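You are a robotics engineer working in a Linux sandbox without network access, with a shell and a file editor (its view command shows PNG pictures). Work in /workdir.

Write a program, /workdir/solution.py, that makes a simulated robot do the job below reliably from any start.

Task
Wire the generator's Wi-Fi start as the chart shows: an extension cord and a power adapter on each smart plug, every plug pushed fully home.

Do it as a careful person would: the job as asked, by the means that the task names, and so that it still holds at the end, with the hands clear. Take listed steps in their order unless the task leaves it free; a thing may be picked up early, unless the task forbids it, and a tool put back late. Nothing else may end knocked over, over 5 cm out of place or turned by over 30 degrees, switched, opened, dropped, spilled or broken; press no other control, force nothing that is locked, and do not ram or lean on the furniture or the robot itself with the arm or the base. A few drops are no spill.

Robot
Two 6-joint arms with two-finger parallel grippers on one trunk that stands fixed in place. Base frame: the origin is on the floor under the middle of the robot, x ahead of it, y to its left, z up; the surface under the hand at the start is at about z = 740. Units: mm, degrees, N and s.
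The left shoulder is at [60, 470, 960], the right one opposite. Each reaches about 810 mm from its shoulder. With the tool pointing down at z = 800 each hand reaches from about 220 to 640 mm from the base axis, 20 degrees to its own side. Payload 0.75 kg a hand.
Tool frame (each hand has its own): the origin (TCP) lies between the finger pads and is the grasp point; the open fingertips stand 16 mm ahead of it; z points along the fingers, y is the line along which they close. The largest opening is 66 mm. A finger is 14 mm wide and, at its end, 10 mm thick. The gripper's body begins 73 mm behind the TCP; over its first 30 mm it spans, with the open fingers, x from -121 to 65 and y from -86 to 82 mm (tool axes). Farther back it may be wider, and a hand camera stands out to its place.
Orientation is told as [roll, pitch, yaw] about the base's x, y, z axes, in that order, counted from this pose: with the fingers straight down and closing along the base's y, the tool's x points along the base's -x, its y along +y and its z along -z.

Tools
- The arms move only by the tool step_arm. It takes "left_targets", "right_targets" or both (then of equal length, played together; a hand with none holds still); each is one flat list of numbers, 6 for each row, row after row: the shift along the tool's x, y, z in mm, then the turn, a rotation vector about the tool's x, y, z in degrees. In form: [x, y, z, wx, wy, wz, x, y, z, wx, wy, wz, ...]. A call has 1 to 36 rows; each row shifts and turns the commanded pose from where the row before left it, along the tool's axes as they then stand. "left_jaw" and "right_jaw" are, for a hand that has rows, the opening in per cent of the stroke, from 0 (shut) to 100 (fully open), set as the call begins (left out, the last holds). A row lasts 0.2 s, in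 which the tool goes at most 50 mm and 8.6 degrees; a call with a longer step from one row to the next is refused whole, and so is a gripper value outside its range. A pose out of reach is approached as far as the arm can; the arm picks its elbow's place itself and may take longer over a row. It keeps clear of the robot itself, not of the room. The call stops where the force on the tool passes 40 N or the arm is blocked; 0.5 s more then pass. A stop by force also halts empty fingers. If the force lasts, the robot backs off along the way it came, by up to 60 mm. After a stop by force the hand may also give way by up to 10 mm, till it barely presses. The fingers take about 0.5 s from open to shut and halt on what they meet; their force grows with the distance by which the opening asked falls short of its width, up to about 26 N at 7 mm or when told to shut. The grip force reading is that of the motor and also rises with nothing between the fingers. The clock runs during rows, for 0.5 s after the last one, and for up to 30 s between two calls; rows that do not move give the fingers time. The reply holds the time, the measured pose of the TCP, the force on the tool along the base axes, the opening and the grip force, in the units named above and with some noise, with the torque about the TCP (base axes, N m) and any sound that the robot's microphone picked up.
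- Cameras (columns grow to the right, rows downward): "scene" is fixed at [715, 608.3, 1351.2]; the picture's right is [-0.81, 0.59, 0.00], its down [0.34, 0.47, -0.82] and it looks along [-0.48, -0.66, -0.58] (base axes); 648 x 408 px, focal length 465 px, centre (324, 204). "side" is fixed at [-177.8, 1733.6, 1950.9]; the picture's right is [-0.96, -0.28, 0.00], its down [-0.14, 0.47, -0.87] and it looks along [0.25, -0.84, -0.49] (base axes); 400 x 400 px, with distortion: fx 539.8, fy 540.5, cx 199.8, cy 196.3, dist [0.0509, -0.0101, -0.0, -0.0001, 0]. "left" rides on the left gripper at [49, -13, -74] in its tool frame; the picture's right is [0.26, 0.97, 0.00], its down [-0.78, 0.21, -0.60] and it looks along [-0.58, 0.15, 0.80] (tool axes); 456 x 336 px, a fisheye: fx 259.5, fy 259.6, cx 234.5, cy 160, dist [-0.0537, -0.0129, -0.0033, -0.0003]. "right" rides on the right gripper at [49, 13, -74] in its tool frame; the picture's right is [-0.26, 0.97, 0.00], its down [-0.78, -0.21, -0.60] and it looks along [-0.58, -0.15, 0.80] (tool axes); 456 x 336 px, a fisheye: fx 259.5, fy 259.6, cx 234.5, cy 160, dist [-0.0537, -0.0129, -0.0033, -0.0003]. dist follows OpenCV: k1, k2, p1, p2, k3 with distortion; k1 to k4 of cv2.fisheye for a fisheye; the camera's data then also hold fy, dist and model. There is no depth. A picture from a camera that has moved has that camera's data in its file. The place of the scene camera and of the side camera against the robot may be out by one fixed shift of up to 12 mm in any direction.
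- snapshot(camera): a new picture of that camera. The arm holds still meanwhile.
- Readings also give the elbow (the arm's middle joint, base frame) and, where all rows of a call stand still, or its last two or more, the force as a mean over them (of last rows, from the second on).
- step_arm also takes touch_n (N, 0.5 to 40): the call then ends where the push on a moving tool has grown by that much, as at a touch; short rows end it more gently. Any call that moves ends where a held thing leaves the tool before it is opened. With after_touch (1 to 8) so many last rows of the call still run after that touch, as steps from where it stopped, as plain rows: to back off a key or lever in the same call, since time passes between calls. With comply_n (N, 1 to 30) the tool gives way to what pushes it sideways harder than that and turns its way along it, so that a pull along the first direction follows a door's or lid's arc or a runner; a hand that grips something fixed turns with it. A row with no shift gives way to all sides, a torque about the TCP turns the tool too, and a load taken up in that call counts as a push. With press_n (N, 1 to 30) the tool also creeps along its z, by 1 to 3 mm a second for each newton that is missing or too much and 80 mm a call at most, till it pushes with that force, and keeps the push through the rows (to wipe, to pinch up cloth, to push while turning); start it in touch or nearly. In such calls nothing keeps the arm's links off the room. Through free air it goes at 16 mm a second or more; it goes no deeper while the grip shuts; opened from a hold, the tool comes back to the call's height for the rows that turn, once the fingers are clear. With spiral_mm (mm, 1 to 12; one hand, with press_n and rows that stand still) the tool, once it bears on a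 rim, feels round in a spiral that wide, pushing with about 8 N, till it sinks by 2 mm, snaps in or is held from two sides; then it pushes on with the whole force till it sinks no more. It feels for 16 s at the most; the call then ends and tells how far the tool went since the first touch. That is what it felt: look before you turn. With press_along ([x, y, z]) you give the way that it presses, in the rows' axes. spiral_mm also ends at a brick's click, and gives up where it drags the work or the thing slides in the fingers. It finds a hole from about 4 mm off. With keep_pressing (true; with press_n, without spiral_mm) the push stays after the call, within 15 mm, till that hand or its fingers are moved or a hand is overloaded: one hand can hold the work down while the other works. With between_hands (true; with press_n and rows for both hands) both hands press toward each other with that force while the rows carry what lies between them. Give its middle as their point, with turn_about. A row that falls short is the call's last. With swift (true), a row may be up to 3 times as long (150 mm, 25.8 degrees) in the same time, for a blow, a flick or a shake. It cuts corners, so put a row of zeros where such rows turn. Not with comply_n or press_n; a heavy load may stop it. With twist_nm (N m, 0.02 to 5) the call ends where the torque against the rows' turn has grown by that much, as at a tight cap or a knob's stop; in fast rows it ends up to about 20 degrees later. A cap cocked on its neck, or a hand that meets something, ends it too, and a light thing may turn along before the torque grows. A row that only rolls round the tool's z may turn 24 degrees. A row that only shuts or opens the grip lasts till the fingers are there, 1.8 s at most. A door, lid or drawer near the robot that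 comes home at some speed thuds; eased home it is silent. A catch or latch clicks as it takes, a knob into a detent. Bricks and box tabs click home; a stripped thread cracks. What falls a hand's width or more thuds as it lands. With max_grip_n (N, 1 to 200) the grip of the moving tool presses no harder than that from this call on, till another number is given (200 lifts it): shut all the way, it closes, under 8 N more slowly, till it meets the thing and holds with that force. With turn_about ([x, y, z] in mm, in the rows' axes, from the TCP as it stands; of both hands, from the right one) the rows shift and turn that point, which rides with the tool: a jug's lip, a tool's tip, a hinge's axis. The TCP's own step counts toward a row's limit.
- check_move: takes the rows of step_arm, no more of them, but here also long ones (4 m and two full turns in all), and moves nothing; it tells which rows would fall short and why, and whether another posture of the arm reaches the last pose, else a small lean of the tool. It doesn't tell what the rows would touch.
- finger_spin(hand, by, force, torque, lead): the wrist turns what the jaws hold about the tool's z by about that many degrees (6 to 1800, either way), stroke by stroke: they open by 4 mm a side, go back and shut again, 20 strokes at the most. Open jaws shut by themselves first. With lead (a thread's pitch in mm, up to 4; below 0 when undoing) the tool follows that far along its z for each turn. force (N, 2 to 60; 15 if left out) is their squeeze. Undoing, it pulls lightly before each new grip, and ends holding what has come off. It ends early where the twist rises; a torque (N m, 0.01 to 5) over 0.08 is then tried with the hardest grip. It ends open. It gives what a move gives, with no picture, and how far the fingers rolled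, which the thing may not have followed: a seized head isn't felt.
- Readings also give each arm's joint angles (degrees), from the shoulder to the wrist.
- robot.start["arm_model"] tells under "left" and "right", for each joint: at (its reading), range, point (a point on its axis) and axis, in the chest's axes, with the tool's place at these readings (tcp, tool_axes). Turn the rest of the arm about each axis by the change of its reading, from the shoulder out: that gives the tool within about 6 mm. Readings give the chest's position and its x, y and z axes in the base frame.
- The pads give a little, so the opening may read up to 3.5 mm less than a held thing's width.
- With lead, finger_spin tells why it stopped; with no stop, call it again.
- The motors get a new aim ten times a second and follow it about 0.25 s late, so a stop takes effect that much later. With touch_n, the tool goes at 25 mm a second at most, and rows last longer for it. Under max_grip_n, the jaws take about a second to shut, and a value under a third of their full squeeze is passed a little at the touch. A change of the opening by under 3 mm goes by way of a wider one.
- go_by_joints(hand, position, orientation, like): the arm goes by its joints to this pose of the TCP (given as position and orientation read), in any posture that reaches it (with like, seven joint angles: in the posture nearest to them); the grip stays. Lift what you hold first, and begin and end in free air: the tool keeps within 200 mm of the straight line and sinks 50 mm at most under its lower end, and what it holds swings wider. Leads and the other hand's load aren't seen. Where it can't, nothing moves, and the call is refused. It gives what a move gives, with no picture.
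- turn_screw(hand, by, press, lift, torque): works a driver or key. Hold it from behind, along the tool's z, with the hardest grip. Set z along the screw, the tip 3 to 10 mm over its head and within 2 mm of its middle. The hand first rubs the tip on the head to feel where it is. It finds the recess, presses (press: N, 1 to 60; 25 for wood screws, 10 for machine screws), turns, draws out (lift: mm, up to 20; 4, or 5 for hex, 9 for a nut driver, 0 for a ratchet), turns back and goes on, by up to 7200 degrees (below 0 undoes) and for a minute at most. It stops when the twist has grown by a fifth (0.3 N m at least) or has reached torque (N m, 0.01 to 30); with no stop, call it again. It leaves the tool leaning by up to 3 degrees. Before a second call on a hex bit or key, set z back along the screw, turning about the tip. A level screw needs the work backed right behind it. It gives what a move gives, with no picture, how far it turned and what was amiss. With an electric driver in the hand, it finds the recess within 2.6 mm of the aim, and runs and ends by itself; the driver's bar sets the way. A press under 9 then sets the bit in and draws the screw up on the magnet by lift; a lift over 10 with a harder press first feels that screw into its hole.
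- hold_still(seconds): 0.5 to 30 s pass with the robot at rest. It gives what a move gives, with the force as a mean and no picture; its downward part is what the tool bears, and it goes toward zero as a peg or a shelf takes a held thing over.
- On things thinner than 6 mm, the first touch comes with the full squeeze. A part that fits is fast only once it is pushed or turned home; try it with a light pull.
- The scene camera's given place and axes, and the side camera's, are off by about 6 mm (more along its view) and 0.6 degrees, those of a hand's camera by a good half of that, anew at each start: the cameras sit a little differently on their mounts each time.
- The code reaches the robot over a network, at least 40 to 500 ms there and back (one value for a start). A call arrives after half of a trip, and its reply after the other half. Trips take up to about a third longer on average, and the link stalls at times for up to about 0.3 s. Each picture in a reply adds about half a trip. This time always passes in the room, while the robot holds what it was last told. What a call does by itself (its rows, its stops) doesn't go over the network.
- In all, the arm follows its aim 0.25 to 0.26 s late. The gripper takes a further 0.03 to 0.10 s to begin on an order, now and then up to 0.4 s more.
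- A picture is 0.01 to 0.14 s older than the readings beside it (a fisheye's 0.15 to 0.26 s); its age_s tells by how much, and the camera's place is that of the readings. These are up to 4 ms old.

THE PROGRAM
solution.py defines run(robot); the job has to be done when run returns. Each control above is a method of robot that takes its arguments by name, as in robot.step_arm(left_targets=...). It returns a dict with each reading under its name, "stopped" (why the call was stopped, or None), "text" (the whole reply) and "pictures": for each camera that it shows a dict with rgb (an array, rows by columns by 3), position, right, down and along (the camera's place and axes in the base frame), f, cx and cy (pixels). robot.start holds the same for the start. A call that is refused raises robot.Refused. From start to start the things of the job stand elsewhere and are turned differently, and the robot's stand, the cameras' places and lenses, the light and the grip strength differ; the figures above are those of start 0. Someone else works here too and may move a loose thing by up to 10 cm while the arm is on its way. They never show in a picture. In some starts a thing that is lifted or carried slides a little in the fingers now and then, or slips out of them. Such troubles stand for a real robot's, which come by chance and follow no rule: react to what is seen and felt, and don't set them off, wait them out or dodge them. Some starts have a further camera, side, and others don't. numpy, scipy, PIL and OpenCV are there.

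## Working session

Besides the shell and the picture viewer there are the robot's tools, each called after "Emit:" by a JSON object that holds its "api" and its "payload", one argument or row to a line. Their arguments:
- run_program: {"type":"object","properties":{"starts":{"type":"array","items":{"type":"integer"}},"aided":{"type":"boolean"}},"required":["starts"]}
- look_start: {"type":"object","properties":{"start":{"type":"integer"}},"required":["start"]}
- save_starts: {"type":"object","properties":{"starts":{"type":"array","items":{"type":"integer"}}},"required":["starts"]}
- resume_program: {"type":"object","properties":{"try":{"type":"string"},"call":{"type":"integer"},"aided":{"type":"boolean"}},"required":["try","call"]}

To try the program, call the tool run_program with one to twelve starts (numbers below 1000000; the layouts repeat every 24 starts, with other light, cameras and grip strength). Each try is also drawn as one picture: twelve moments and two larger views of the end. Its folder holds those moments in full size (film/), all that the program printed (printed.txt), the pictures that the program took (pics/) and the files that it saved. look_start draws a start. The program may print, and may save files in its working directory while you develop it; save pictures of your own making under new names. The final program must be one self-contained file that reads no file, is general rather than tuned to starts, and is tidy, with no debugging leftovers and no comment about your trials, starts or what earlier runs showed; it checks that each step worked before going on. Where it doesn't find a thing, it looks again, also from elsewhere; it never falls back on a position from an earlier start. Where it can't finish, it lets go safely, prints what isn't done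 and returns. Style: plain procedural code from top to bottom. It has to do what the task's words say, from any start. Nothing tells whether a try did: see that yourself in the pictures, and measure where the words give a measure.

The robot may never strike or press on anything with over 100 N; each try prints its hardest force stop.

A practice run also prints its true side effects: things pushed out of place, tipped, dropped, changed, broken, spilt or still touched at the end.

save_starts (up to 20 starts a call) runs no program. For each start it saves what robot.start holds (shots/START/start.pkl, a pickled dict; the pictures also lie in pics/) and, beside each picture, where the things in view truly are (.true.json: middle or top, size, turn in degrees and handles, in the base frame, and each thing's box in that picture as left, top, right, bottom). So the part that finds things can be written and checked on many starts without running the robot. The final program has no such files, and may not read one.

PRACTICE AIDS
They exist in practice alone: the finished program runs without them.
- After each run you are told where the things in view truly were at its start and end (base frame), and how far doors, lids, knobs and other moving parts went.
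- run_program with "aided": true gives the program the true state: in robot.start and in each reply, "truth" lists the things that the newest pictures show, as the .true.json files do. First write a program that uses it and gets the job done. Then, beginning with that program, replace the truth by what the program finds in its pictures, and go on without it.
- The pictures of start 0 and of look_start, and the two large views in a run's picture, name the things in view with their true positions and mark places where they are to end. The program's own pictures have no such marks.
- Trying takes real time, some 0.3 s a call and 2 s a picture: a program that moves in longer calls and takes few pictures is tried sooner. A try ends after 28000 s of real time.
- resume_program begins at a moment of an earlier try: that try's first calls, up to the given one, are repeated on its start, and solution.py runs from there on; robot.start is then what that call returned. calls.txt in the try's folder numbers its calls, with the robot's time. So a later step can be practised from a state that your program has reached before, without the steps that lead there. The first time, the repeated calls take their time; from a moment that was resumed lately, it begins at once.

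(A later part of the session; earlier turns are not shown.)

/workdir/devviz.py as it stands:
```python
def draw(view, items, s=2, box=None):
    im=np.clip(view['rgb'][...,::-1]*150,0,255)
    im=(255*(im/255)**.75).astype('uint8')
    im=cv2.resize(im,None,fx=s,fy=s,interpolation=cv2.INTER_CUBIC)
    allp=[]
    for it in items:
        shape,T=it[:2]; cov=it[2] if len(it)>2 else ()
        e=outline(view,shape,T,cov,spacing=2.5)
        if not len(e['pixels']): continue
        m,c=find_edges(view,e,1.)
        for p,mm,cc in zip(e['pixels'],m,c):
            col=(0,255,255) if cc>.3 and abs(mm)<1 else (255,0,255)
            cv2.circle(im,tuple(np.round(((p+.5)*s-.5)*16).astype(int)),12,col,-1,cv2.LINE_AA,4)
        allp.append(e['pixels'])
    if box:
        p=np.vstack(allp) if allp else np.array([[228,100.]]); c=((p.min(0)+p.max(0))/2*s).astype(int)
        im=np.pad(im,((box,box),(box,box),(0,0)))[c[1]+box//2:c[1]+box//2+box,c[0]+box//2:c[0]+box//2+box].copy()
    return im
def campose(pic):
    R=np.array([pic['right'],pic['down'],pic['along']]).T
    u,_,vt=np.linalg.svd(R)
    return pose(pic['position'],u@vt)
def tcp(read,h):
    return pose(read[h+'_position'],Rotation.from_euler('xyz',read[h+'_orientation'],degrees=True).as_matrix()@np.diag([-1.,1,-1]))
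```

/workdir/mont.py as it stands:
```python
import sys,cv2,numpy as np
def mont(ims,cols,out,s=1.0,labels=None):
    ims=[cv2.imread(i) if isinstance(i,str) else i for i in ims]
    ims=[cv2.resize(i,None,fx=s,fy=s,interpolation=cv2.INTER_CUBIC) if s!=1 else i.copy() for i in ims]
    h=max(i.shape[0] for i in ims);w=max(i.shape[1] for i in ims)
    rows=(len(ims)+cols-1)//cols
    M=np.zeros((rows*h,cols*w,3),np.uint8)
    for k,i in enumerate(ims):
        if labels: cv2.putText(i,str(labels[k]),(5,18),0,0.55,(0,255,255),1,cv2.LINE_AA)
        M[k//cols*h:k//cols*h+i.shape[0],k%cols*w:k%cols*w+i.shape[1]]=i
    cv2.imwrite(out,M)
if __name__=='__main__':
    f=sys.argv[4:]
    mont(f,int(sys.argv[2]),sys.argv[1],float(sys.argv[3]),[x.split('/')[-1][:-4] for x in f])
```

```bash
cd /workdir && cat src/a_geom.py src/f_room.py src/g_look.py
```

```text
from collections import namedtuple
from contextlib import suppress
from functools import cache
from itertools import permutations, product

import cv2
import numpy as np
from scipy.linalg import block_diag
from scipy.optimize import least_squares
from scipy.spatial import ConvexHull, KDTree
from scipy.spatial.transform import Rotation


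# ---------------------------------------------------------------- poses

def turn(vector):
    """Rotation matrix of a rotation vector in degrees."""
    return cv2.Rodrigues(np.radians(np.array(vector, float)))[0]


def angles(R):
    """Rotation vector in degrees of a rotation matrix."""
    return Rotation.from_matrix(R[:3, :3]).as_rotvec(degrees=True)


def pose(position=(0, 0, 0), rotation=(0, 0, 0)):
    """4 x 4 pose from a position and a rotation matrix or vector."""
    T = np.eye(4)
    T[:3, :3] = rotation if np.ndim(rotation) == 2 else turn(rotation)
    T[:3, 3] = position
    return T


def inverse(T):
    return pose(-T[:3, :3].T @ T[:3, 3], T[:3, :3].T)


def carry(T, points):
    return np.asarray(points, float) @ T[:3, :3].T + T[:3, 3]


def step(six):
    """The pose of a small shift and turn, and below its reverse."""
    return pose(six[:3], six[3:])


def offset(T):
    return np.r_[T[:3, 3], angles(T)]


def length(v):
    return float(np.linalg.norm(v))


def wrap(degrees):
    return (degrees + 180) % 360 - 180


def heading(T):
    return np.degrees(np.arctan2(T[1, 0], T[0, 0]))



# ---------------------------------------------------------------- what is where, and keeping clear of it

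PLACES = {}  # each thing's pose
SEATS = {}  # for what is plugged in: its host, and its pose in the host's axes
LOOSE = set()  # what is in its socket, but perhaps not home
RELEASES = {}  # for a plug in a box: the tool's pose and its grasp as it let go
CORDS = {}  # for each colour, the cells of the grid where its cord was last seen
EDGES = {}  # of the bench
SNAGS = []  # where a fingertip came down on something unseen
FUMBLES = []  # holds that failed to move a thing
TRIED = []  # ways in which things were rearranged
LAID = []  # things that were moved, and where to
CORD_GRID = np.dstack([GRID, np.full(GRID.shape[:2], BENCH + 3.5)])
PLATFORM = (-200, -600, BENCH), (185, 600, 840)
FIXTURES = {'outlet': 'left', 'relay': 'right'}  # the boxes, and the hand that serves each
TABS = (-22, -86, -40), (4, 86, -32)  # by which a box is screwed down
TRAIL = (-170, -3, -8), (-50, 3, -2)  # where a cord runs behind its end
BEND = 280  # how far behind its ends a cord bends back
LEAD_REACH, CORD_REACH = 500, 380  # how far an adapter's lead and an extension cord reach without strain


def kind_of(name):
    return name if name in SHAPES else name.split()[-1]


def family(name):
    """'cord', 'smart plug', 'adapter', 'barrel' or the name of a fixture."""
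    kind = kind_of(name)
    return 'smart plug' if 'smart' in kind else 'cord' if ' ' in kind else kind


def members(name):
    """A thing and what is plugged into it, each with its pose in the thing's axes."""
    return [(name, np.eye(4))] + [(other, T) for other, (host, T) in SEATS.items() if host == name]


def cord_ends(name):
    return [(other, T) for other, T in members(name) if family(other) == 'cord']


def note_place(name, T):
    for other, inside in members(name):
        PLACES[other] = T @ inside


def tethered(name, T):
    """Whether a thing can lie at T without straining a lead or cord that is plugged in at its other end."""
    ties = [(inside, other.replace(near, far), reach) for other, inside in members(name)
            for near, far, reach in (('adapter', 'barrel', LEAD_REACH), ('socket', 'plug', CORD_REACH)) if near in other]
    return all(length(carry(T @ inside, (-47, 0, 0)) - PLACES[end][:3, 3]) < reach
               for inside, end, reach in ties if end in SEATS)


def overhang(name, T):
    """How far the bend of a thing's cord sticks out over the bench's edge when the thing lies at T."""
    bends = [carry(T @ inside, (-BEND, 0, 0)) for _, inside in cord_ends(name)]
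    return max([0] + [max(EDGES['near'] - x, y - EDGES['left']) for x, y, _ in bends])


def backing(name, T):
    """How far a move to T takes a cord's end backward. The stiff cord would drag its other end along."""
    return sum(max(-carry(inverse(PLACES[end]), (T @ inside)[:3, 3])[0], 0) for end, inside in cord_ends(name))


def crosses(name, T):
    """Whether a move to T takes a cord's end onto or across the strand that leads to its other end."""
    for end, inside in cord_ends(name):
        colour = end.split()[0]
        plug, socket = PLACES[colour + ' plug'], PLACES[colour + ' socket']
        bend = (carry(plug, (-BEND, 0, 0)) + carry(socket, (-BEND, 0, 0))) / 2
        strand = (plug if 'socket' in end else socket)[:3, 3] - bend
        was, now = (np.cross(strand, U[:3, 3] - bend)[2] / length(strand) for U in (PLACES[end], T @ inside))
        if colour + ' plug' not in SEATS and now * np.sign(was) < min(abs(was), 40) - 8:
            return True
    return False


def shape_of(name):
    """A thing's shape with what is plugged into it."""
    shape = SHAPES[kind_of(name)]
    if len(members(name)) == 1:
        return shape
    solids = [(carry(T, solid), mix) for other, T in members(name)
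              for solid, mix in SHAPES[kind_of(other)]['solids'] if len(solid) > 4 or other == name]
    hosts = members(name) if family(name) == 'smart plug' else members(name)[:1]
    return {**shape, 'solids': solids,
            'spots': [(tuple(carry(T, point).round(1)), material, sign) for other, T in hosts
                      for point, material, sign in SHAPES[kind_of(other)]['spots'] if sign > 0 and material != 'bench']}


def brick(low, high, count=(2, 2, 2)):
    return np.stack(np.meshgrid(*map(np.linspace, low, high, count)), -1).reshape(-1, 3)


@cache
def bounds(kind):
    """The corners of a simple solid around a kind of thing."""
    solids = [solid for solid, mix in SHAPES[kind]['solids'] if mix]
    return brick(np.vstack(solids).min(0), np.vstack(solids).max(0)) if solids else SHAPES[kind]['solids'][0][0]


def walls(points):
    """Twelve planes that bound a solid with up to eight corners."""
    return np.resize(ConvexHull(points).equations, (12, 4))


HAND_BLOCKS = [(np.eye(4), (-26, -86, -104), (26, 86, -73), (4, 14, 3)),
               (np.eye(4), (-33, -33, -235), (33, 33, -104), (3, 3, 7)),
               (pose((-88, 0, -114), (0, 27, 0)), (-30, -31, -29), (30, 31, 29), (7, 7, 6)),
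               (pose((54, 0, -79)), (-24, -25, -12), (14, 25, 12), (4, 5, 3))]


def finger_points(opening):
    return np.array([(x * (7 + (16 - z) / 3), side * (opening / 2 + y * (10 - min(z, 0) * .42)), z)
                     for z in range(16, -62, -6) for x in np.linspace(-1, 1, 7) for y in (0, .5, 1) for side in (-1, 1)
                     if y == 1 or abs(x) == 1])


@cache
def hand_points(opening):
    """Points all over the hand and between its fingertips, in the tool's axes."""
    between = brick((-5, -opening / 2, 4), (5, opening / 2, 10), (2, 7, 2))
    return np.vstack([finger_points(opening), between] + [carry(T, brick(*block)) for T, *block in HAND_BLOCKS])


def load_points(name):
    """Points all over a thing and what is plugged into it, in its own axes."""
    return np.vstack([carry(T, brick(bounds(kind_of(other))[0], bounds(kind_of(other))[-1], (5, 4, 3)))
                      for other, T in members(name)])


def laden_points(hand):
    """Points all over a hand and what it holds, in the tool's axes."""
    arm = ARMS[hand]
    points = hand_points(round(opening_now(hand)))
    return np.vstack([points, carry(arm['grasp'], load_points(arm['holds']))]) if arm['holds'] else points


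def cord_points(skipped):
    """Points on the cords as last seen, but not on the straight piece behind a skipped end."""
    result = list(SNAGS)
    for colour, cells in CORDS.items():
        points = CORD_GRID[cells]
        for end in {colour + ' plug', colour + ' socket'} & set(skipped):
            x, y, _ = carry(inverse(pose(PLACES[end][:3, 3], (0, 0, heading(PLACES[end])))), points).T
            points = points[(abs(y) > 7) | (x > 0) | (x < TRAIL[0][0])]
        result.extend(points)
    return np.reshape(result, (-1, 3))


def obstacles(without=(), hands=(), shrink=0):
    """The things that lie about, except the named ones, and the given hands, as bounding planes; the cords as points.
    Loose things may be shrunk, to let the fingers nudge them aside."""
    skipped = [other for name in [*without, *(arm['holds'] for arm in ARMS.values())] if name
               for other, _ in members(name)]
    room = [walls(carry(T, bounds(kind_of(name)))) + (0, 0, 0, shrink * (' ' in name and name not in SEATS))
            for name, T in PLACES.items() if name not in skipped]
    room += [walls(brick(*PLATFORM))] + [walls(carry(PLACES[box], brick(*TABS))) for box in FIXTURES if box in PLACES]
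    for hand in hands:
        fingers_and_load = laden_points(hand)[laden_points(hand)[:, 2] > -65]
        blocks = [carry(T, brick(low, high)) for T, low, high, _ in HAND_BLOCKS]
        room += [walls(carry(tool_now(hand), points))
                 for points in blocks + [brick(fingers_and_load.min(0), fingers_and_load.max(0))]]
    return np.array(room), KDTree(cord_points(skipped) - (0, 0, shrink / 2))


def outside(points, solids):
    """The least distance from the points to solids given by their planes; below zero inside one."""
    return (solids.reshape(-1, 4) @ np.c_[points, np.ones(len(points))].T).reshape(len(solids), 12, -1).max(1).min()


def clearance(points, room):
    solids, cords = room
    to_cords = cords.query(points[points[:, 2] < BENCH + 35], distance_upper_bound=32)[0]
    return to_cords.min(initial=outside(points, solids))


def ease(hand, poses, points, room, floor=3):
    """How freely a hand takes all these poses: 1 with room to spare, below 0 not at all."""
    joints = [solve(hand, T) for T in poses]
    result = min(1, min(map(slack, joints)) / 12, 3 - np.ptp(joints, axis=0).max() / 20)
    floor = np.where(points[:, 2] < -65, max(floor, 2), floor)
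    for T in poses:
        if result > 0:
            placed = carry(T, points)
            result = min(result, (clearance(placed, room) - 2) / 10, ((placed[:, 2] - floor).min() - BENCH) * 10)
    return result


def travel(hand, goal, pace=35, **options):
    """Goes to a tool pose up, over and down, as low as keeps clear of everything."""
    room, points, start = obstacles(hands=[OTHER[hand]]), laden_points(hand), tool_now(hand)
    routes = []
    for rise in (0, 30, 60, 100, 150):
        top = min(start[2, 3], goal[2, 3]) + rise
        first, last = (raised(T, max(0, top - T[2, 3])) for T in (start, goal))
        over = [solve(hand, first), solve(hand, last)]
        path = divide(hand, over, 20)
        gaps = [min(clearance(placed, room), placed[:, 2].min() - BENCH)
                for placed in (carry(forward(hand, q), points) for q in path)]
        if rise == 0 or min(map(slack, over)) > -8:
            routes.append((min(min(gaps), 22) - rise / 25,
                           line(hand, start, first)[:int(top - start[2, 3] > 1) * 99] + over[1:]
                           + line(hand, last, goal)[:int(top - goal[2, 3] > 1) * 99]))
    follow(hand, max(routes, key=lambda route: route[0])[1], pace, **options)


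# ---------------------------------------------------------------- looking

ALIKE = [('green smart plug',), ('red smart plug',), ('green socket', 'green plug'), ('orange socket', 'orange plug'),
         ('START adapter', 'STOP adapter'), ('START barrel', 'STOP barrel')]
CORD_PLUGS = ('green plug', 'orange plug')
MOUNTS = {'left': pose((48.55, -12.87, -73.9), (-31.147, -23.986, 72.427)),
          'right': pose((48.55, 12.87, -73.9), (-25.684, -33.359, 100.793))}
BIAS_SPREAD = np.array([.7, .7, .7, 2, 2, 2])


def find_mount(hand, view):
    """Notes where the camera truly sits on the hand, if this view shows the open fingertips better than any before."""
    arm, shape, given = ARMS[hand], fingers(STROKE), inverse(MOUNTS[hand])
    for T in search(view, shape, [pose((0, 0, depth)) @ given for depth in (-10, -5, 0, 5, 10)], 28):
        found = fit(view, shape, T, (4, 4, 4, .3, .3, .3), prior=given)
        if found['match'] > arm['mount match']:
            arm['mount'], arm['mount match'] = inverse(found['T']), found['match']


def place_camera(view):
    arm = ARMS[view['hand']]
    view['tool'] = forward(view['hand'], view['joints'] + arm['bias'])
    view['camera'] = view['tool'] @ arm['mount']
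    view['maps'] = {}


def look(hand, picture=None):
    """A view from a hand's camera, with what the two hands hide in it."""
    view = develop(picture or listen(ROBOT['robot'].snapshot(camera=hand))['pictures'][hand])
    view.update(hand=hand, joints=read_joints(hand))
    place_camera(view)
    other = inverse(view['camera']) @ tool_now(OTHER[hand])
    body = {'solids': [(carry(T, brick(low, high)), None) for T, low, high, _ in HAND_BLOCKS]}
    view['covering'] = (covers(fingers(opening_now(hand)), inverse(ARMS[hand]['mount']))
                        + covers(fingers(opening_now(OTHER[hand])), other) + covers(body, other))
    pixels = np.dstack(np.indices(view['blank'].shape)[::-1])
    view['masked'] = view['blank'] | hidden(rays(view, pixels), view['covering'], .015)
    return view


def look_at(hand, point, direction, distance):
    """Takes a view of a point from as steeply above as the arm can, leaning about the given way."""
    room, points = obstacles(hands=[OTHER[hand]]), hand_points(STROKE)
    for swing, tilt in sorted(product((0, 25, -25, 50, -50, 90, -90), (25, 10, -5, -20)),
                              key=lambda choice: abs(choice[0]) / 40 - choice[1] / 15):
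        T = leaning((0, 0, 0), direction + swing, tilt)
        T = pose(point - carry(T @ MOUNTS[hand], np.multiply((0, -.17, .985), distance))) @ T
        if ease(hand, [T, raised(T, -25)], points, room) > .7:
            travel(hand, T, **jaw(hand, STROKE))
            return look(hand)
    return None


def park(hand):
    T = leaning((330, 330 * SIDE[hand], 930), -90 * SIDE[hand], 35)
    if length(offset(inverse(T) @ tool_now(hand))) > 25:
        travel(hand, T, **jaw(hand, STROKE))


def sightings(views, name):
    """Everything that the views show of this thing's kind."""
    shape = shape_of(name)
    if family(name) == 'cord':
        shape = SHAPES[name.replace('plug', 'socket')]
    expected = [PLACES[other] for names in ALIKE if name in names for other in names if other in PLACES]
    return [found for view in views for found in detect(view, shape, family(name) == 'cord', expected)
            if family(name) != 'cord' or not mated(found)]


def plausible(name, found, within):
    """Whether a sighting lies at about the right height, and not on the chart."""
    shape = SHAPES[kind_of(name)]
    centre = middle(shape, seen_pose(found))
    height = seen_pose(found)[2, 3] - BENCH - shape['rest']
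    if name in FIXTURES:
        return abs(height) < within and centre[1] * SIDE[FIXTURES[name]] > 80
    on_chart = centre[0] > 650
    if 'chart' in PLACES:
        x, y, _ = carry(inverse(PLACES['chart']), centre)
        on_chart = x > 5 and abs(y) < 225
    return -within < height < within + 30 and not on_chart


def assign(names, seen, least):
    """Gives the best distinct sightings to the loose ones among things that look alike; returns those it placed."""
    shape = SHAPES[kind_of(names[0])]
    held = [arm['holds'] for arm in ARMS.values()]
    loose = [name for name in names if name not in SEATS and name not in held]
    taken = [middle(shape, PLACES[name]) for name in names if name not in loose]
    chosen = []
    for found in sorted(seen, key=lambda found: -found['quality']):
        centre = middle(shape, seen_pose(found))
        if (found['quality'] > least and plausible(names[0], found, 10) and len(chosen) < len(loose)
                and all(length(centre - other) > 20 for other in taken)):
            taken.append(centre)
            chosen.append(found)

    def cost(name, found):
        way = min(length(seen_pose(found)[:3, 3] - PLACES[name][:3, 3]), 150) if name in PLACES else 0
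        return way + (100 * prong_match(found) * (1 if 'socket' in name else -1) if family(name) == 'cord' else 0)

    order = min(permutations(loose, len(chosen)), key=lambda order: sum(map(cost, order, chosen)))
    pairs = [(name, found) for name, found in zip(order, chosen) if family(name) != 'cord' or cost(name, found) < 135]
    for name, found in pairs:
        note_place(name, grounded(shape, found))
    return [name for name, _ in pairs]


def calibrate_arms(marks):
    """Finds the joints' biases under which all sightings of each flat thing agree and lie level on the bench."""
    names = sorted({name for name, _ in marks})
    starts = {name: seen_pose(found) for name, found in sorted(marks, key=lambda mark: mark[1]['quality'])}
    views = {id(found['view']): found['view'] for _, found in marks}
    noise = np.diag([1, 1, 2, .5, .5, .5])
    weights = [np.linalg.cholesky(np.linalg.inv(np.linalg.inv(found['H'] + 1e-4 * np.eye(6)) + noise)).T
               for _, found in marks]

    def misses(values):
        biases = dict(zip(SIDE, values[:12].reshape(2, 6)))
        cameras = {key: forward(view['hand'], view['joints'] + biases[view['hand']]) @ ARMS[view['hand']]['mount']
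                   for key, view in views.items()}
        lying = {name: pose((x, y, BENCH + SHAPES[kind_of(name)]['rest']), (0, 0, yaw))
                 for name, (x, y, yaw) in zip(names, values[12:].reshape(-1, 3))}
        return np.concatenate([values[:12] / np.tile(BIAS_SPREAD, 2)] + [
            weight @ offset(inverse(cameras[id(found['view'])] @ found['T']) @ lying[name])
            for weight, (name, found) in zip(weights, marks)])

    values = np.concatenate([ARMS[hand]['bias'] for hand in SIDE]
                            + [(*starts[name][:2, 3], heading(starts[name])) for name in names])
    for loss in ('soft_l1', 'cauchy'):
        values = least_squares(misses, values, loss=loss, max_nfev=15).x
    for hand, bias in zip(SIDE, values[:12].reshape(2, 6)):
        ARMS[hand]['bias'] = bias


def find_chart(views):
    yaws = np.arange(-40, 41, 2)
    scores = sum(tally(view, SHAPES['chart'], yaws) for view in views)
    k, i, j = np.unravel_index(np.argmax(scores), scores.shape)
    PLACES['chart'] = pose((*GRID[i, j], BENCH), (0, 0, yaws[k]))


def find_bench(views):
    votes = sum(plan_view(view, 'bench', 0) for view in views)
    EDGES.update(near=GRID[np.argmin(np.cumsum(votes.sum(1))), 0, 0], left=GRID[0, np.argmax(np.cumsum(votes.sum(0))), 1])


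def note_cords(view):
    """Renews the map of each cord that lies still, wherever the view shows the bench from steeply above."""
    sight = CORD_GRID - view['camera'][:3, 3]
    steep = np.linalg.norm(sight, axis=-1) < -1.8 * sight[..., 2]
    held = [end for arm in ARMS.values() if arm['holds'] for end, _ in cord_ends(arm['holds'])]
    for colour, material in (('green', 'moss'), ('orange', 'orange')):
        if not any(colour in end for end in held):
            shown = plan_view(view, material, 3.5) * steep
            things = [cover for name, T in PLACES.items() if family(name) != 'cord' or colour in name
                      for cover in covers(SHAPES[kind_of(name)], inverse(view['camera']) @ T)]
            cord = shown > 0
            cord[cord] = ~hidden(carry(inverse(view['camera']), CORD_GRID[cord]), things, .015)
            _, pieces, sizes, _ = cv2.connectedComponentsWithStats(np.uint8(cord))
            CORDS[colour] = np.where(shown, cord & (sizes[pieces, cv2.CC_STAT_AREA] > 10), CORDS.get(colour, False))


def interpret(views, seen):
    """Calibrates the arms on what the survey saw and places everything; tells whether all was found."""
    PLACES.clear()
    marks = [(name, found) for name in ('outlet', 'relay', 'green smart plug', 'red smart plug')
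             for view in views for found in sorted(seen[name], key=lambda found: -found['quality'])
             if found['view'] is view and found['quality'] > .5 and plausible(name, found, 25)]
    for _ in range(2):
        calibrate_arms(list({(name, id(found['view'])): (name, found) for name, found in marks[::-1]}.values()))
        for view in views:
            place_camera(view)
        PLACES.clear()
        find_chart(views)
        marks = []
        for names in ALIKE + [(name,) for name in FIXTURES]:
            marks += [(name, found) for name in assign(names, seen[names[0]], .55) if family(name) != 'cord'
                      for found in sorted(seen[names[0]], key=lambda found: -found['quality'])
                      if found['quality'] > .5 and length(offset(inverse(PLACES[name]) @ seen_pose(found))) < 20]
    return len(PLACES) == 13


def pair_leads():
    """Each adapter lies side by side with its own barrel plug; the nearer pair is taken for START."""
    adapters = sorted((PLACES['START adapter'], PLACES['STOP adapter']), key=lambda T: T[0, 3])
    barrels = min(permutations((PLACES['START barrel'], PLACES['STOP barrel'])), key=lambda order: sum(
        np.sqrt(length(offset(inverse(a) @ b) - (0, -64, -9, 0, 0, 0))) for a, b in zip(adapters, order)))
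    for label, adapter_pose, barrel_pose in zip(('START', 'STOP'), adapters, barrels):
        PLACES[label + ' adapter'], PLACES[label + ' barrel'] = adapter_pose, barrel_pose


def survey(views):
    """Looks over the bench with both hands, again from other sides while anything is missing."""
    spots_to_see = {'left': [(380, 140, -90), (550, 200, 180), (480, 0, -100), (400, 60, 190)],
                    'right': [(360, -220, 90), (550, -290, 180), (520, -160, 100), (480, -20, 100)]}
    seen = {name: sightings(views, name) for name in [names[0] for names in ALIKE] + list(FIXTURES)}
    for swing, distance in ((0, 270), (-35, 220), (30, 300)):
        for hand in SIDE:
            for x, y, direction in spots_to_see[hand]:
                view = look_at(hand, np.array((x, y, BENCH + 20)), direction + swing * SIDE[hand], distance)
                if view:
                    views.append(view)
                    find_mount(hand, view)
                    for name in seen:
                        seen[name] += sightings([view], name)
                    view['maps'].clear()
            park(hand)
        if interpret(views, seen):
            pair_leads()
            find_bench(views)
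            for box in FIXTURES:
                PLACES[box] = pose((*PLACES[box][:2, 3], BENCH + SHAPES[box]['rest']), (0, 0, heading(PLACES[box])))
            for view in views:
                note_cords(view)
            return True
    return False


def glance(hand, name, point, swing=0, distance=200):
    """Looks at a point and notes all that lies there; tells whether the named thing was among it."""
    view = look_at(hand, point, (swing - 90) * SIDE[hand], distance)
    if not view:
        return False
    placed = [other for names in ALIKE if any(other not in SEATS for other in names)
              for other in assign(names, sightings([view], names[0]), .58 if name in names else .66)]
    note_cords(view)
    return name in placed


def find(hand, name):
    """Looks for a thing where it was last seen, then round about."""
    last = middle(SHAPES[kind_of(name)], PLACES[name])
    near = [((0, 0), 0, 200), ((0, 0), -50, 270), ((-60, 70), 0, 250), ((-60, -70), 0, 250), ((70, 0), -90, 250)]
    trips = [(hand, last + (*shift, 0), swing, distance) for shift, swing, distance in near]
    trips += [(looker, np.array((x, y * SIDE[looker], BENCH)), 0, 280) for looker in (hand, OTHER[hand])
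              if not ARMS[looker]['holds'] for x in (320, 450, 580) for y in (0, 170, 340)]
    for looker, point, swing, distance in trips:
        if looker != hand:
            park(hand)
        seen = glance(looker, name, point, swing, distance)
        if looker != hand:
            park(looker)
        if seen:
            return
    raise Trouble(f'the {name} is nowhere to be seen')


def begin(robot):
    ROBOT.update(robot=robot, reply=robot.start)
    for record in (PLACES, SEATS, LOOSE, RELEASES, CORDS, HEARD):
        record.clear()
    for hand in SIDE:
        ARMS[hand] = {'aim': read_joints(hand), 'bias': np.zeros(6), 'holds': None, 'grasp': None, 'lead': USUAL_LEAD,
                      'mount': MOUNTS[hand], 'mount match': 0}
        find_mount(hand, develop(robot.start['pictures'][hand]))
    return [look(hand, robot.start['pictures'][hand]) for hand in SIDE]
```

```bash
cd /workdir && cat src/e_arms.py; cat s16.py; cat vp.sh; cat hook.py t.py
```

```text
# ---------------------------------------------------------------- the arms
# Joint angles and tool poses are the true ones: the readings plus the bias that the cameras reveal.

SIDE = {'left': 1., 'right': -1.}
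OTHER = {'left': 'right', 'right': 'left'}
LINKS = [(2, (0, 0, 0)), (1, (60, 0, 300)), (1, (0, 0, 0)), (0, (300, 0, 0)), (1, (0, 0, 0)), (0, (200, 0, 0))]
WRIST_TO_TOOL = np.array([[0., 0, 1], [0, 1, 0], [-1, 0, 0]])
LOWEST = np.array([-170, -100, -85, -170, 8, -170.])
HIGHEST = np.array([170, 68, 85, 170, 120, 170.])
STIFFNESS = np.array([150, 300, 300, 60, 130, 12.5])  # N m a radian
FRICTION = np.array([.16, 1., .35, .1, .17, .1])  # degrees by which a joint trails its aim
SAG = np.array([.05, -.7, .2, 0, -.1, 0])
USUAL_LEAD = np.array([SAG - FRICTION, SAG + FRICTION])  # of the aim over the joint, turning either way
LEAD_SPREAD = np.array([.5, .8, .8, 1.5, .8, 1.2])
STROKE = 66.2
ROBOT = {}
ARMS = {}
HEARD = set()


class Trouble(Exception):
    """A step went wrong and has to be tried again."""


def attempt_to(action, *arguments):
    try:
        action(*arguments)
    except Trouble as trouble:
        print(f'Trouble: {trouble}.')
        return False
    return True


def frames(hand, joints):
    """The frame of each joint and, last, of the tool."""
    result = [pose((60, 470 * SIDE[hand], 960))]
    for (axis, link), angle in zip(LINKS, joints):
        R = turn(np.eye(3)[axis] * angle)
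        result.append(result[-1] @ pose(R @ link, R))
    return result[:-1] + [result[-1] @ pose(rotation=WRIST_TO_TOOL)]


def forward(hand, joints):
    return frames(hand, joints)[-1]


def solve(hand, T):
    """Joint angles for a tool pose. One out of reach gets a stretched elbow, beyond its range."""
    wrist = T[:3, 3] - 200 * T[:3, 2] - (60, 470 * SIDE[hand], 960)
    upper, bend, span = np.hypot(60, 300), np.arctan2(60, 300), length(wrist)
    shoulder = np.arccos(min((upper ** 2 + span ** 2 - 300 ** 2) / (2 * upper * span), 1))
    elbow = np.arccos(max((upper ** 2 + 300 ** 2 - span ** 2) / (2 * upper * 300), -1))
    rise = np.arctan2(wrist[2], length(wrist[:2]))
    q = np.degrees([np.arctan2(wrist[1], wrist[0]), np.pi / 2 - rise - shoulder - bend, np.pi / 2 - elbow + bend])
    R = (turn((0, 0, q[0])) @ turn((0, q[1] + q[2], 0))).T @ T[:3, :3] @ WRIST_TO_TOOL.T
    return np.r_[q, np.degrees([np.arctan2(R[1, 0], -R[2, 0]), np.arccos(np.clip(R[0, 0], -1, 1)),
                                np.arctan2(R[0, 1], R[0, 2])])]


def solve_near(hand, T, joints):
    """The same for a pose close to a posture. Rather than swing right round, the wrist stays at its limit."""
    q = solve(hand, T)
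    q[[3, 5]] = np.clip(joints + wrap(q - joints), -174, 174)[[3, 5]]
    return q


def slack(joints):
    """Degrees left to the nearest limit. A nearly stretched elbow counts as one."""
    return min((joints - LOWEST).min(), (HIGHEST - joints).min(), (joints[2] + 72) / 2.5)


def twist(hand, T):
    """How far the wrist is wound up at a tool pose, in degrees."""
    return solve(hand, T)[[3, 5]].sum() * SIDE[hand]


def jacobian(hand, joints, point):
    """Shift (mm a radian) and turn of a point that rides with the tool, for each joint, in base axes."""
    chain = frames(hand, joints)
    axes = np.array([T[:3, axis] for T, (axis, _) in zip(chain, LINKS)])
    return np.c_[np.cross(axes, point - np.array([T[:3, 3] for T in chain[:-1]])), axes].T


def leaning(position, direction, tilt):
    """A tool pose with the fingers leaning toward a direction. A positive tilt puts the camera on top."""
    return pose(position, turn((0, 0, direction + 180)) @ turn((0, tilt, 0)) @ np.diag([-1., 1, -1]))


def raised(T, height):
    return pose((0, 0, height)) @ T


def read_joints(hand):
    reply = ROBOT['reply']
    R = Rotation.from_euler('xyz', reply[hand + '_orientation'], degrees=True).as_matrix()
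    return solve(hand, pose(reply[hand + '_position'], R @ np.diag([-1., 1, -1])))


def joints_now(hand):
    return read_joints(hand) + ARMS[hand]['bias']


def tool_now(hand):
    return forward(hand, joints_now(hand))


def opening_now(hand):
    return ROBOT['reply'][hand + '_opening']


def force_now(hand):
    return np.array(ROBOT['reply'][hand + '_force'])


def aim_for(hand, joints, way=0):
    """The aim that leaves the joints at these angles when each comes from the given way (-1 to 1)."""
    low, high = ARMS[hand]['lead']
    return joints - ARMS[hand]['bias'] + (low + high) / 2 + (high - low) / 2 * way


def divide(hand, waypoints, pace):
    """Joint angles along the waypoints in steps of at most pace mm, and a turn to match."""
    path = []
    for a, b in zip(waypoints, waypoints[1:]):
        poses = [forward(hand, a + (b - a) * t) for t in np.linspace(0, 1, 9)]
        steps = np.array([offset(inverse(p) @ q) for p, q in zip(poses, poses[1:])]) * 8
        count = int(max(np.linalg.norm(steps[:, :3], axis=1).max() / pace, abs(b - a).max() / 12,
                        np.linalg.norm(steps[:, 3:], axis=1).max() / min(7, pace / 2))) + 1
        path += [a + (b - a) * (k + 1) / count for k in range(count)]
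    return path


def listen(reply):
    """A plug snaps as it goes home, and pops as it is pulled out."""
    HEARD.update(sound for sound in ('snap', 'pop') if sound in str(reply.get('heard')))
    return reply


def drive(aims, pace=35, rest=2, **options):
    """Takes one or both arms through lists of aims."""
    paths = {hand: divide(hand, [ARMS[hand]['aim']] + list(aims[hand]), pace) for hand in aims}
    count = max(map(len, paths.values())) + rest
    for first in range(0, count, 36):
        parts = {hand: (path + path[-1:] * count)[first:min(first + 36, count)] for hand, path in paths.items()}
        for hand, part in parts.items():
            poses = [forward(hand, q) for q in [ARMS[hand]['aim']] + part]
            options[hand + '_targets'] = [float(v) for a, b in zip(poses, poses[1:]) for v in offset(inverse(a) @ b)]
        try:
            reply = ROBOT['reply'] = listen(ROBOT['robot'].step_arm(**options))
        except ROBOT['robot'].Refused as refusal:
            raise Trouble(f'a move was refused ({refusal})')
        failure = reply['stopped'] or 'out of reach' in reply['text'] and 'the arm fell short'
        for hand, part in parts.items():
            ARMS[hand]['aim'] = read_joints(hand) if failure else part[-1]
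        if failure:
            raise Trouble(failure)


def jaw(hand, opening):
    return {hand + '_jaw': float(np.clip(100 * opening / STROKE, 0, 100))}


def grip(hand, opening):
    drive({hand: [ARMS[hand]['aim']]}, rest=4, **jaw(hand, opening))


def learn_lead(hand, way, gain):
    """Notes how far the joints that have just turned the given way trail their aims.
    What friction cannot explain is put down to the aim itself, which is known only by adding up the steps."""
    arm = ARMS[hand]
    miss = np.clip(arm['aim'] - aim_for(hand, joints_now(hand), way), -1, 1)
    lead = arm['lead'] + gain * miss * np.where([way < 0, way > 0], 1, .5)
    arm['lead'] = np.clip(lead, USUAL_LEAD - LEAD_SPREAD, USUAL_LEAD + LEAD_SPREAD)
    arm['aim'] = arm['aim'] - np.where(way < 0, *(lead - arm['lead']))


def follow(hand, waypoints, pace=35, **options):
    """Goes through lists of joint angles in free air."""
    changes = np.diff([joints_now(hand)] + list(waypoints), axis=0)
    drive({hand: [aim_for(hand, q, np.clip(change / .05, -1, 1)) for q, change in zip(waypoints, changes)]},
          pace, **options)


def line(hand, start, end):
    """Joint angles along a straight line between two tool poses."""
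    change = offset(inverse(start) @ end)
    count = int(length(change[:3]) / 20 + length(change[3:]) / 10) + 1
    path = [solve(hand, start)]
    for k in range(count):
        path.append(solve_near(hand, start @ step(change * (k + 1) / count), path[-1]))
    return path[1:]


def go_straight(hand, T, pace=15, **options):
    follow(hand, line(hand, tool_now(hand), T), pace, **options)


def run_up(hand, T, direction, attempt):
    """Comes to a pose with every joint turning the way it will go on along a direction, so friction is repeatable."""
    q = solve_near(hand, T, joints_now(hand))
    rate = solve_near(hand, pose(direction) @ T, q) - q
    way = np.where(rate < 0, -1., 1.)
    back = way * np.maximum(8 * abs(rate), (.3, 1.2, .6, .8, .5, .8))
    approach = [aim_for(hand, q - back * share, way) for share in (1, .75, .5, .33, .2, .08, 0)]
    drive({hand: [aim_for(hand, q - back, -way)] * 2 + approach}, pace=12)
    learn_lead(hand, way, max(.9 / (1 + .6 * attempt), .3))


def onward(hand, T):
    """The aims that continue a run-up to a pose."""
    return [ARMS[hand]['aim'] + q - joints_now(hand) for q in line(hand, tool_now(hand), T)]


def give(hand, point, force):
    """How far the joints' aims must lead to push with a force (N) at a point."""
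    return np.degrees(jacobian(hand, joints_now(hand), point)[:3].T @ force / 1000 / STIFFNESS)


def relax(hands):
    """Lets the arms stay where they are without pushing."""
    drive({hand: [aim_for(hand, joints_now(hand))] for hand in hands}, pace=4)
exec(open('off.py').read())
L=layouts(); fake(0)
TOOL={}; row=[]
PARK={h:leaning((330, 330 * SIDE[h], 930), -90 * SIDE[h], 35) for h in SIDE}
def tool_now(h): return TOOL[h]
def opening_now(h): return ARMS[h]['hold'].width if ARMS[h]['holds'] else 66
def travel(h,T,*a,**k): TOOL[h]=T
def find(*a):
    for c in ('green','orange'):
        M=np.zeros(GRID.shape[:2],np.uint8); P=[]
        if any(c in e for a in ARMS.values() if a['holds'] for e,_ in cord_ends(a['holds'])): continue
        for e,w in ((c+' plug',1),(c+' socket',-1)):
            if PLACES[e][2,3]<770: P+=list(carry(PLACES[e],[(-62,0,0),(-170,0,0),(-250,0,0)][::w]))
        cv2.polylines(M,[np.int32((np.array(P)[:,1::-1]-GRID[0,0,::-1])/3*16)],False,1,2,8,4); CORDS[c]=M>0
RNG=np.random.default_rng(0); NOISE=float(__import__('os').environ.get('NOISE',0))
def glance(*a,**k): pass
def relax(*a): pass
def check_grasp(*a): pass
def insert(hand,host,seat): TOOL[hand]=backed_off(hand,anchor(host)@next((ARMS[h]['grasp'] for h in holders(host)),PLACES[host])@seat,0)
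def take(h,n,g,working):
    TOOL[h]=grasp_pose(n,PLACES[n],g); ARMS[h].update(holds=n,grasp=inverse(grasp_pose(n,PLACES[n],g._replace(swing=0)))@PLACES[n],hold=g._replace(swing=0))
    for e,_ in cord_ends(n): CORDS.pop(e.split()[0],None)
    if not working: row.append('fetch %s %s %s#%s'%(h[0],n,'' if g.point[0] in (-14,-12,-18,-18.5) else g.point[0],TRIED[-1][1] if TRIED else ''))
    elif grasp_ease(h,n,PLACES[n],g,obstacles([n]))<=0: row.append('nudge '+n)
def put_down(h,T):
    n=ARMS[h]['holds']; d=length(T[:2,3]-PLACES[n][:2,3])
    if d>50 or family(n)=='cord': row.append('(%s by %d)'%(n,d) if family(n)!='cord' else '(%s/%d>%s/%d)'%(PLACES[n][:2,3].round().astype(int),heading(PLACES[n]),T[:2,3].round().astype(int),heading(settled(n,T,ARMS[h]['hold']))))
    if family(n)=='cord': T=settled(n,T,ARMS[h]['hold'])@pose((-40,0,0),(0,0,RNG.normal(0,NOISE)))@pose((40,0,0))
    note_place(n,T); ARMS[h]['holds']=None
def let_go(h): ARMS[h]['holds']=None
_m=meeting
def meeting(host,seat):
    r=_m(host,seat); T=r[1]@ARMS['left']['grasp']; d=T[:3,3]-PLACES[host][:3,3]
    if 'socket' in host and (length(d[:2])>70 or d[2]>65): row.append('meet %s %s'%(host,d.round()))
    return r
ims=[]
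for s in eval(sys.argv[1]):
    t0=time.time()
    PLACES.clear(); SEATS.clear(); PLACES.update(L[s][0]); PLACES.setdefault('outlet',pose((0,522,.7))@PLACES['relay']); row.clear(); TOOL.update(PARK)
    for a in ARMS.values(): a['holds']=None
    a=topview(PLACES,.3); EDGES.update(near=PLACES['outlet'][0,3]-345,left=PLACES['outlet'][1,3]+338); find()
    jobs = {f'{label} barrel': (plug_into_box, f'{label} barrel', 'relay', label) for label in ('START', 'STOP')}
    chains = [('START', 'green', 'green smart plug'), ('STOP', 'orange', 'red smart plug')]
    for label, colour, smart in chains:
        jobs[f'{label} adapter'] = (join, smart, 180, f'{label} adapter', pose((-37.1, 0, 0)))
        jobs[f'{colour} socket'] = (join, f'{colour} socket', 0, smart, pose(rotation=(0, 0, 180)))
    for label, colour, _ in chains[::-1]:
        jobs[f'{colour} plug'] = (plug_into_box, f'{colour} plug', 'outlet', label)
    for n,(j,*r) in jobs.items():
        LAID.clear(); TRIED.clear()
        try: j(*r)
        except Trouble as t:
            row.append('**%s**'%t)
            for x in ARMS.values(): x['holds']=None
        TOOL.update(PARK)
    print(s,'%.0fs'%(time.time()-t0),'; '.join(row).replace(' smart plug','S').replace('orange','or'),flush=True)
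    ims.append(np.vstack([a,topview(PLACES,.3)]))
pickle.dump(ims,open('/tmp/ims%s.pkl'%sys.argv[2],'wb'))
#!/bin/bash
cd /workdir; (python3 s16.py 'range(0,24,2)' 0 > /tmp/o0 2>&1 &  python3 s16.py 'range(1,24,2)' 1 > /tmp/o1 2>&1; wait); sort -n /tmp/o0 /tmp/o1 | sed 's/fetch /f/g; s/ by / /g'; echo fetches $(cat /tmp/o0 /tmp/o1 | grep -o fetch | wc -l) old $(cat /tmp/p0 /tmp/p1 | grep -o fetch | wc -l)


# ================= development hook
import pickle, time, sys, traceback
np.set_printoptions(precision=1, suppress=True, linewidth=200)
DEV = {'call': 0, 'depth': 0, 'log': [], 'quiet': 0, 'out': open('trace.txt', 'w', buffering=1), 't0': time.time(), 'states': {}}
def note(*a): print('%4d %5.0f' % (DEV['call'], ROBOT['reply']['time'] if ROBOT else 0), ' ' * DEV['depth'], *a, file=DEV['out'])
class Spy:
    def __init__(s, r): s.r, s.start, s.Refused = r, r.start, r.Refused
    def snapshot(s, **k):
        r = s.r.snapshot(**k); DEV['call'] += 1; DEV['truth'] = r.get('truth'); return r
    def step_arm(s, **k):
        if DEV['call'] > 820: raise RuntimeError('development cutoff')
        r = s.r.step_arm(**k); DEV['call'] += 1
        extra = [l for l in r['text'].split('\n') if not l.startswith(('time', 'left_', 'right_', 'chest', 'left joints', 'right joints', 'truth', 'stops so far'))]
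        if extra: note('TEXT', extra)
        if DEV.get('loud'):
            ROBOT['reply'] = r
            note('   ', *[f"{h[0]} p{tool_now(h)[:3,3]} F{np.array(r[h+'_force'])} o{r[h+'_opening']}" for h in SIDE if h + '_targets' in k])
        return r
def brief(v):
    if isinstance(v, (dict, list)): return ''
    if isinstance(v, Grasp): return 'G(%s f%d s%d t%d)' % (v.point, v.facing, v.swing, v.tilt)
    if isinstance(v, np.ndarray) and v.shape == (4, 4): return '%s/%.0f' % (v[:3, 3].round(), heading(v))
    return str(v) if isinstance(v, (str, int, bool, float, np.ndarray)) else '.'
def traced(name, loud=False, after=None):
    f = globals()[name]
    def g(*a, **k):
        note(name, *map(brief, a)); DEV['depth'] += 1; was = DEV.get('loud'); DEV['loud'] = loud or was
        try:
            r = f(*a, **k)
            if after: after(r, *a)
            return r
        except Trouble as t:
            if not hasattr(t, 'told'): note('TROUBLE', t); t.told = True
            raise
        finally: DEV['depth'] -= 1; DEV['loud'] = was
    globals()[name] = g
def plain_arms(): return pickle.loads(pickle.dumps({h: {**a, 'hold': tuple(a.get('hold') or ())} for h, a in ARMS.items()}))
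def overlay(view, shape, T, cov):
    e = outline(view, shape, T, cov, spacing=2.5)
    if len(e['pixels']):
        m, c = find_edges(view, e, 1.); view['entry']['dots'].append((np.float32(e['pixels']), (c > .3) & (abs(m) < 1)))
_look, _refine, _fit_pair, _detect = look, refine, fit_pair, detect
def look(hand, picture=None):
    view = _look(hand, picture); f = sys._getframe(1)
    tag = f.f_back.f_code.co_name if f.f_code.co_name[0] == '<' else f.f_code.co_name
    view['entry'] = {'call': DEV['call'], 'hand': hand, 'tag': tag, 'dots': [], 'joints': view['joints'], 'camera': view['camera'], 'truth': DEV.get('truth'),
                     'arms': plain_arms(), 'reply': {k: v for k, v in ROBOT['reply'].items() if k not in ('pictures', 'truth', 'arm_model')}, 'cords': {c: np.packbits(m) for c, m in CORDS.items()}, 'places': dict(PLACES), 'seats': dict(SEATS)}
    DEV['log'].append(view['entry']); return view
def detect(view, shape, *r):
    DEV['quiet'] += 1; R = _detect(view, shape, *r); DEV['quiet'] -= 1
    for f in R: overlay(view, shape, f['T'], view['covering'])
    return R
def refine(view, shape, guess, *a, **k):
    f = _refine(view, shape, guess, *a, **k)
    if not DEV['quiet']:
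        if view['entry']['tag'] != 'measure': overlay(view, shape, f['T'], view['covering'])
        note('fit m%.2f sh%.2f' % (f['match'], f['share']), 'd', offset(inverse(guess) @ seen_pose(f)))
    return f
def fit_pair(views, shapes, poses, priors, spreads, *a):
    P, m = _fit_pair(views, shapes, poses, priors, spreads, *a)
    for k, v in enumerate(views):
        own = P[k + 1]; oth = own @ (inverse(P[0]) if k else P[0])
        overlay(v, shapes[k], own, v['covering'] + (covers(shapes[1 - k], oth) if len(views) > 1 else [])); overlay(v, shapes[1 - k], oth, v['covering'] + covers(shapes[k], own))
        v['entry']['pair'] = (poses, priors, P)
    note('pair', np.round(m, 2).tolist(), 'dX', offset(inverse(priors[0]) @ P[0]), 'slip', *[offset(inverse(a) @ b) for a, b in zip(priors[1:], P[1:])])
    return P, m
_measure = measure
def measure(hand, host, link, *a):
    link = _measure(hand, host, link, *a); home = anchor(host) @ link @ DEV['seat']
    note('tips', prong_tips(hand, home), 'ang', angles(inverse(home) @ held_pose(hand)))
    return link
_insert = insert
def insert(hand, host, seat):
    DEV['seat'] = seat; return _insert(hand, host, seat)
def checkpoint(*a):
    DEV['states'][DEV['call']] = pickle.dumps((PLACES, SEATS, plain_arms())); note('checkpoint')
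def restore(robot, folder, call):
    D = pickle.load(open(f'/workdir/runs/{folder}/log.pkl', 'rb'))
    P, S, A = pickle.loads(D['states'][call]) if call in D['states'] else [(l['places'], l['seats'], l['arms']) for l in D['log'] if l['call'] == call][0]
    for a in A.values(): a['hold'] = a['hold'] and Grasp(*a['hold'])
    PLACES.update(P); SEATS.update(S); ARMS.update(A); DEV['call'] = call
    ROBOT.update(robot=robot, reply=robot.start)
for n in ('recover', 'find', 'rearrange', 'fetch', 'make_way', 'bring_closer', 'make_room', 'hand_over', 'put_down', 'let_go', 'park', 'lay_down', 'sight', 'enter', 'within_reach', 'stand_by', 'uncover'): traced(n)
for n in ('plug_into_box', 'join', 'pick', 'insert'): traced(n, after=checkpoint)
traced('push', True); traced('slide'); traced('check_plug')
traced('survey', after=lambda r, *a: (note(r, EDGES, ARMS['left']['bias'], ARMS['right']['bias'], *[f'{n} {brief(T)}' for n, T in PLACES.items()]), checkpoint()))
traced('take', after=lambda r, h, *a: note('opening', opening_now(h)))
traced('glance'); traced('meeting', after=lambda r, *a: note('meet', brief(r[1]), brief(r[2])))
traced('check_grasp', after=lambda r, h, *a: note('pads', carry(inverse(ARMS[h]['grasp']), (0, 0, 8)), 'lean %.0f' % np.degrees(np.arcsin(ARMS[h]['grasp'][2, 0]))))
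_run_up = run_up
def run_up(hand, T, *d):
    _run_up(hand, T, *d); note('run_up miss', offset(inverse(T) @ tool_now(hand)))
_grip, _onward = grip, onward
def onward(hand, T): DEV['goal'] = T; return _onward(hand, T)
def grip(hand, opening):
    if opening == 0: note('before shutting: miss (base)', tool_now(hand)[:3, 3] - DEV['goal'][:3, 3], 'F', np.array(ROBOT['reply'][hand + '_force']))
    _grip(hand, opening)
def developing(f):
    def g(robot):
        try: f(Spy(robot))
        except Exception: print(traceback.format_exc()[-900:])
        finally:
            note('end: real %.0f s, cpu %.0f s, mem %d' % (time.time() - DEV['t0'], time.process_time(), __import__('resource').getrusage(0).ru_maxrss / 1000))
            pickle.dump({'log': DEV['log'], 'states': DEV['states']}, open('log.pkl', 'wb'))
    return g
run = developing(run)
```

```bash
cd /workdir && ls runs | tail -15; cat sm.sh; ./sm.sh 041 2>&1 | cut -c1-260 | head -70; cat off.py | head -80
```

```text
039_start119
039_start98
040_start116
040_start117
040_start119
040_start98
041_start122
041_start127
041_start130
041_start131
041_start134
041_start137
041_start140
041_start141
041_start143
#!/bin/bash
# summary of a run's traces
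for d in /workdir/runs/$1_start*; do echo "== $(basename $d) $(tail -1 $d/trace.txt | sed 's/  */ /g') | $(grep -c 'heard: snap' $d/trace.txt) snaps | $(tail -1 $d/printed.txt | cut -c1-120)"; grep "TROUBLE\|heard: pop\|heard: thud" $d/trace.txt | sed 's/  */ /g; s/TROUBLE //' | cut -d' ' -f2,4- | cut -c1-80 | head -${2:-8}; done
== 041_start122  468 884 end: real 1843 s, cpu 99 s, mem 247 | 8 snaps | Everything is plugged in.
== 041_start127  542 1120 end: real 2301 s, cpu 115 s, mem 252 | 8 snaps | Everything is plugged in.
== 041_start130  706 1356 end: real 2741 s, cpu 128 s, mem 250 | 7 snaps | Not plugged in: green plug.
274 the hand does not settle over the red smart plug
510 something is in the way at the green plug
526 something is in the way at the green plug
542 something is in the way at the green plug
558 something is in the way at the green plug
575 something is in the way at the green plug
591 something is in the way at the green plug
607 something is in the way at the green plug
== 041_start131  822 1696 end: real 2998 s, cpu 251 s, mem 249 | 6 snaps | 
508 the orange plug is nowhere to be seen
559 the orange plug is nowhere to be seen
610 the orange plug is nowhere to be seen
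661 the orange plug is nowhere to be seen
712 the orange plug is nowhere to be seen
763 the orange plug is nowhere to be seen
== 041_start134  429 856 end: real 1834 s, cpu 77 s, mem 250 | 8 snaps | Everything is plugged in.
== 041_start137  442 895 end: real 1723 s, cpu 78 s, mem 251 | 8 snaps | Everything is plugged in.
== 041_start140  463 940 end: real 1899 s, cpu 94 s, mem 250 | 8 snaps | Everything is plugged in.
== 041_start141  599 1263 end: real 2591 s, cpu 118 s, mem 253 | 8 snaps | Everything is plugged in.
367 something is in the way at the orange plug
383 the orange plug has shifted in the fingers
435 something is in the way at the orange plug
475 the hand does not settle over the orange plug
501 the orange plug is not where it was
== 041_start143  580 1104 end: real 2406 s, cpu 98 s, mem 254 | 8 snaps | Everything is plugged in.
85 stopped in row 10 (right hand): the force on the tool passed its limit at 41 
94 the STOP barrel does not enter the relay
import pickle,json,glob,time,sys,types
exec(''.join(open(f).read() for f in sorted(glob.glob(__import__('os').environ.get('SRC','/workdir/src')+'/*.py'))))
exec(open('/workdir/devviz.py').read())
from mont import mont
np.set_printoptions(precision=2, suppress=True, linewidth=170)
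NAME={'short orange cord socket':'orange socket','short orange cord plug':'orange plug','short green cord socket':'green socket','short green cord plug':'green plug','power adapter':'adapter','barrel plug':'barrel','green taped smart plug':'green smart plug','red taped smart plug':'red smart plug'}
def truth_pose(t):
    n=t['name']; c=np.array(t['centre'],float)
    if 'smart' in n: return pose(c,(0,0,t['yaw']-90))@pose((10.9,-5.1,0))
    d=10.5 if 'barrel' in n else 15.8 if 'adapter' in n else 25.8 if 'socket' in n else 18.2
    return pose(c,(0,0,t['yaw']+90))@pose((d,0,0))
def truths(s):
    TR={}
    for k in (s%24,s%24+24):
        for f in glob.glob(f'/workdir/shots/{k}/pics/*.true.json') if k==s or s>39 else []:
            for t in json.load(open(f))['things']: TR[t['name'],tuple(t['centre'])]=t
    return list(TR.values())
def fake(s):
    return begin(types.SimpleNamespace(start=pickle.load(open(f'/workdir/shots/{s}/start.pkl','rb'))))
def errors(s):
    out={}
    for n,W in PLACES.items():
        C=[truth_pose(t) for t in truths(s) if NAME.get(t['name'])==kind_of(n)]
        if C: T=min(C,key=lambda T:length(T[:3,3]-W[:3,3])); out[n]=np.r_[W[:3,3]-T[:3,3],wrap(heading(W)-heading(T))].round(1)
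    return out
def layouts(): return {**pickle.load(open('/workdir/lay0.pkl','rb')),**pickle.load(open('/workdir/lay1.pkl','rb'))}
def topview(P,sc=.42,extra=()):
    im=np.full((int(620*sc),int(1050*sc),3),235,np.uint8); px=lambda p:np.int32(np.c_[(500-p[:,1])*sc,(800-p[:,0])*sc])
    for n,T in P.items():
        col=(0,140,255) if 'orange' in n else (0,0,255) if 'red' in n else (0,140,0) if 'green' in n else (0,0,0) if ' ' in n else (150,150,150)
        for sol,m in SHAPES[kind_of(n)]['solids']: cv2.fillConvexPoly(im,cv2.convexHull(px(carry(T,sol))),col)
    for pts,col in extra:
        for p in px(pts): cv2.circle(im,tuple(p),1,col,-1)
    cv2.rectangle(im,(0,0),im.shape[1::-1],(0,0,0)); return im
def runlog(run):
    d=glob.glob('/workdir/runs/'+run)[0]; L=pickle.load(open(d+'/log.pkl','rb'))['log']
    F={h:sorted(glob.glob(f'{d}/pics/*_{h}.png'),key=lambda f:int(f.split('/')[-1].split('_')[0]))[L[0]['tag']!='begin' and glob.glob(f'{d}/pics/000_{h}.png')!=[]:] for h in SIDE}
    for l in L: l['file']=F[l['hand']].pop(0) if F[l['hand']] else None
    return L
def picture(l):
    p=json.load(open(l['file'][:-3]+'json')); p['rgb']=cv2.imread(l['file'])[...,::-1]; return p
def revisit(l,arms=True):
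    ROBOT['reply']=l['reply']
    if arms:
        ARMS.update(pickle.loads(pickle.dumps(l['arms']))); PLACES.clear(); PLACES.update(l['places']); SEATS.clear(); SEATS.update(l['seats'])
        for a in ARMS.values(): a['hold']=a['hold'] and Grasp(*a['hold'])
    return look(l['hand'],picture(l))
```

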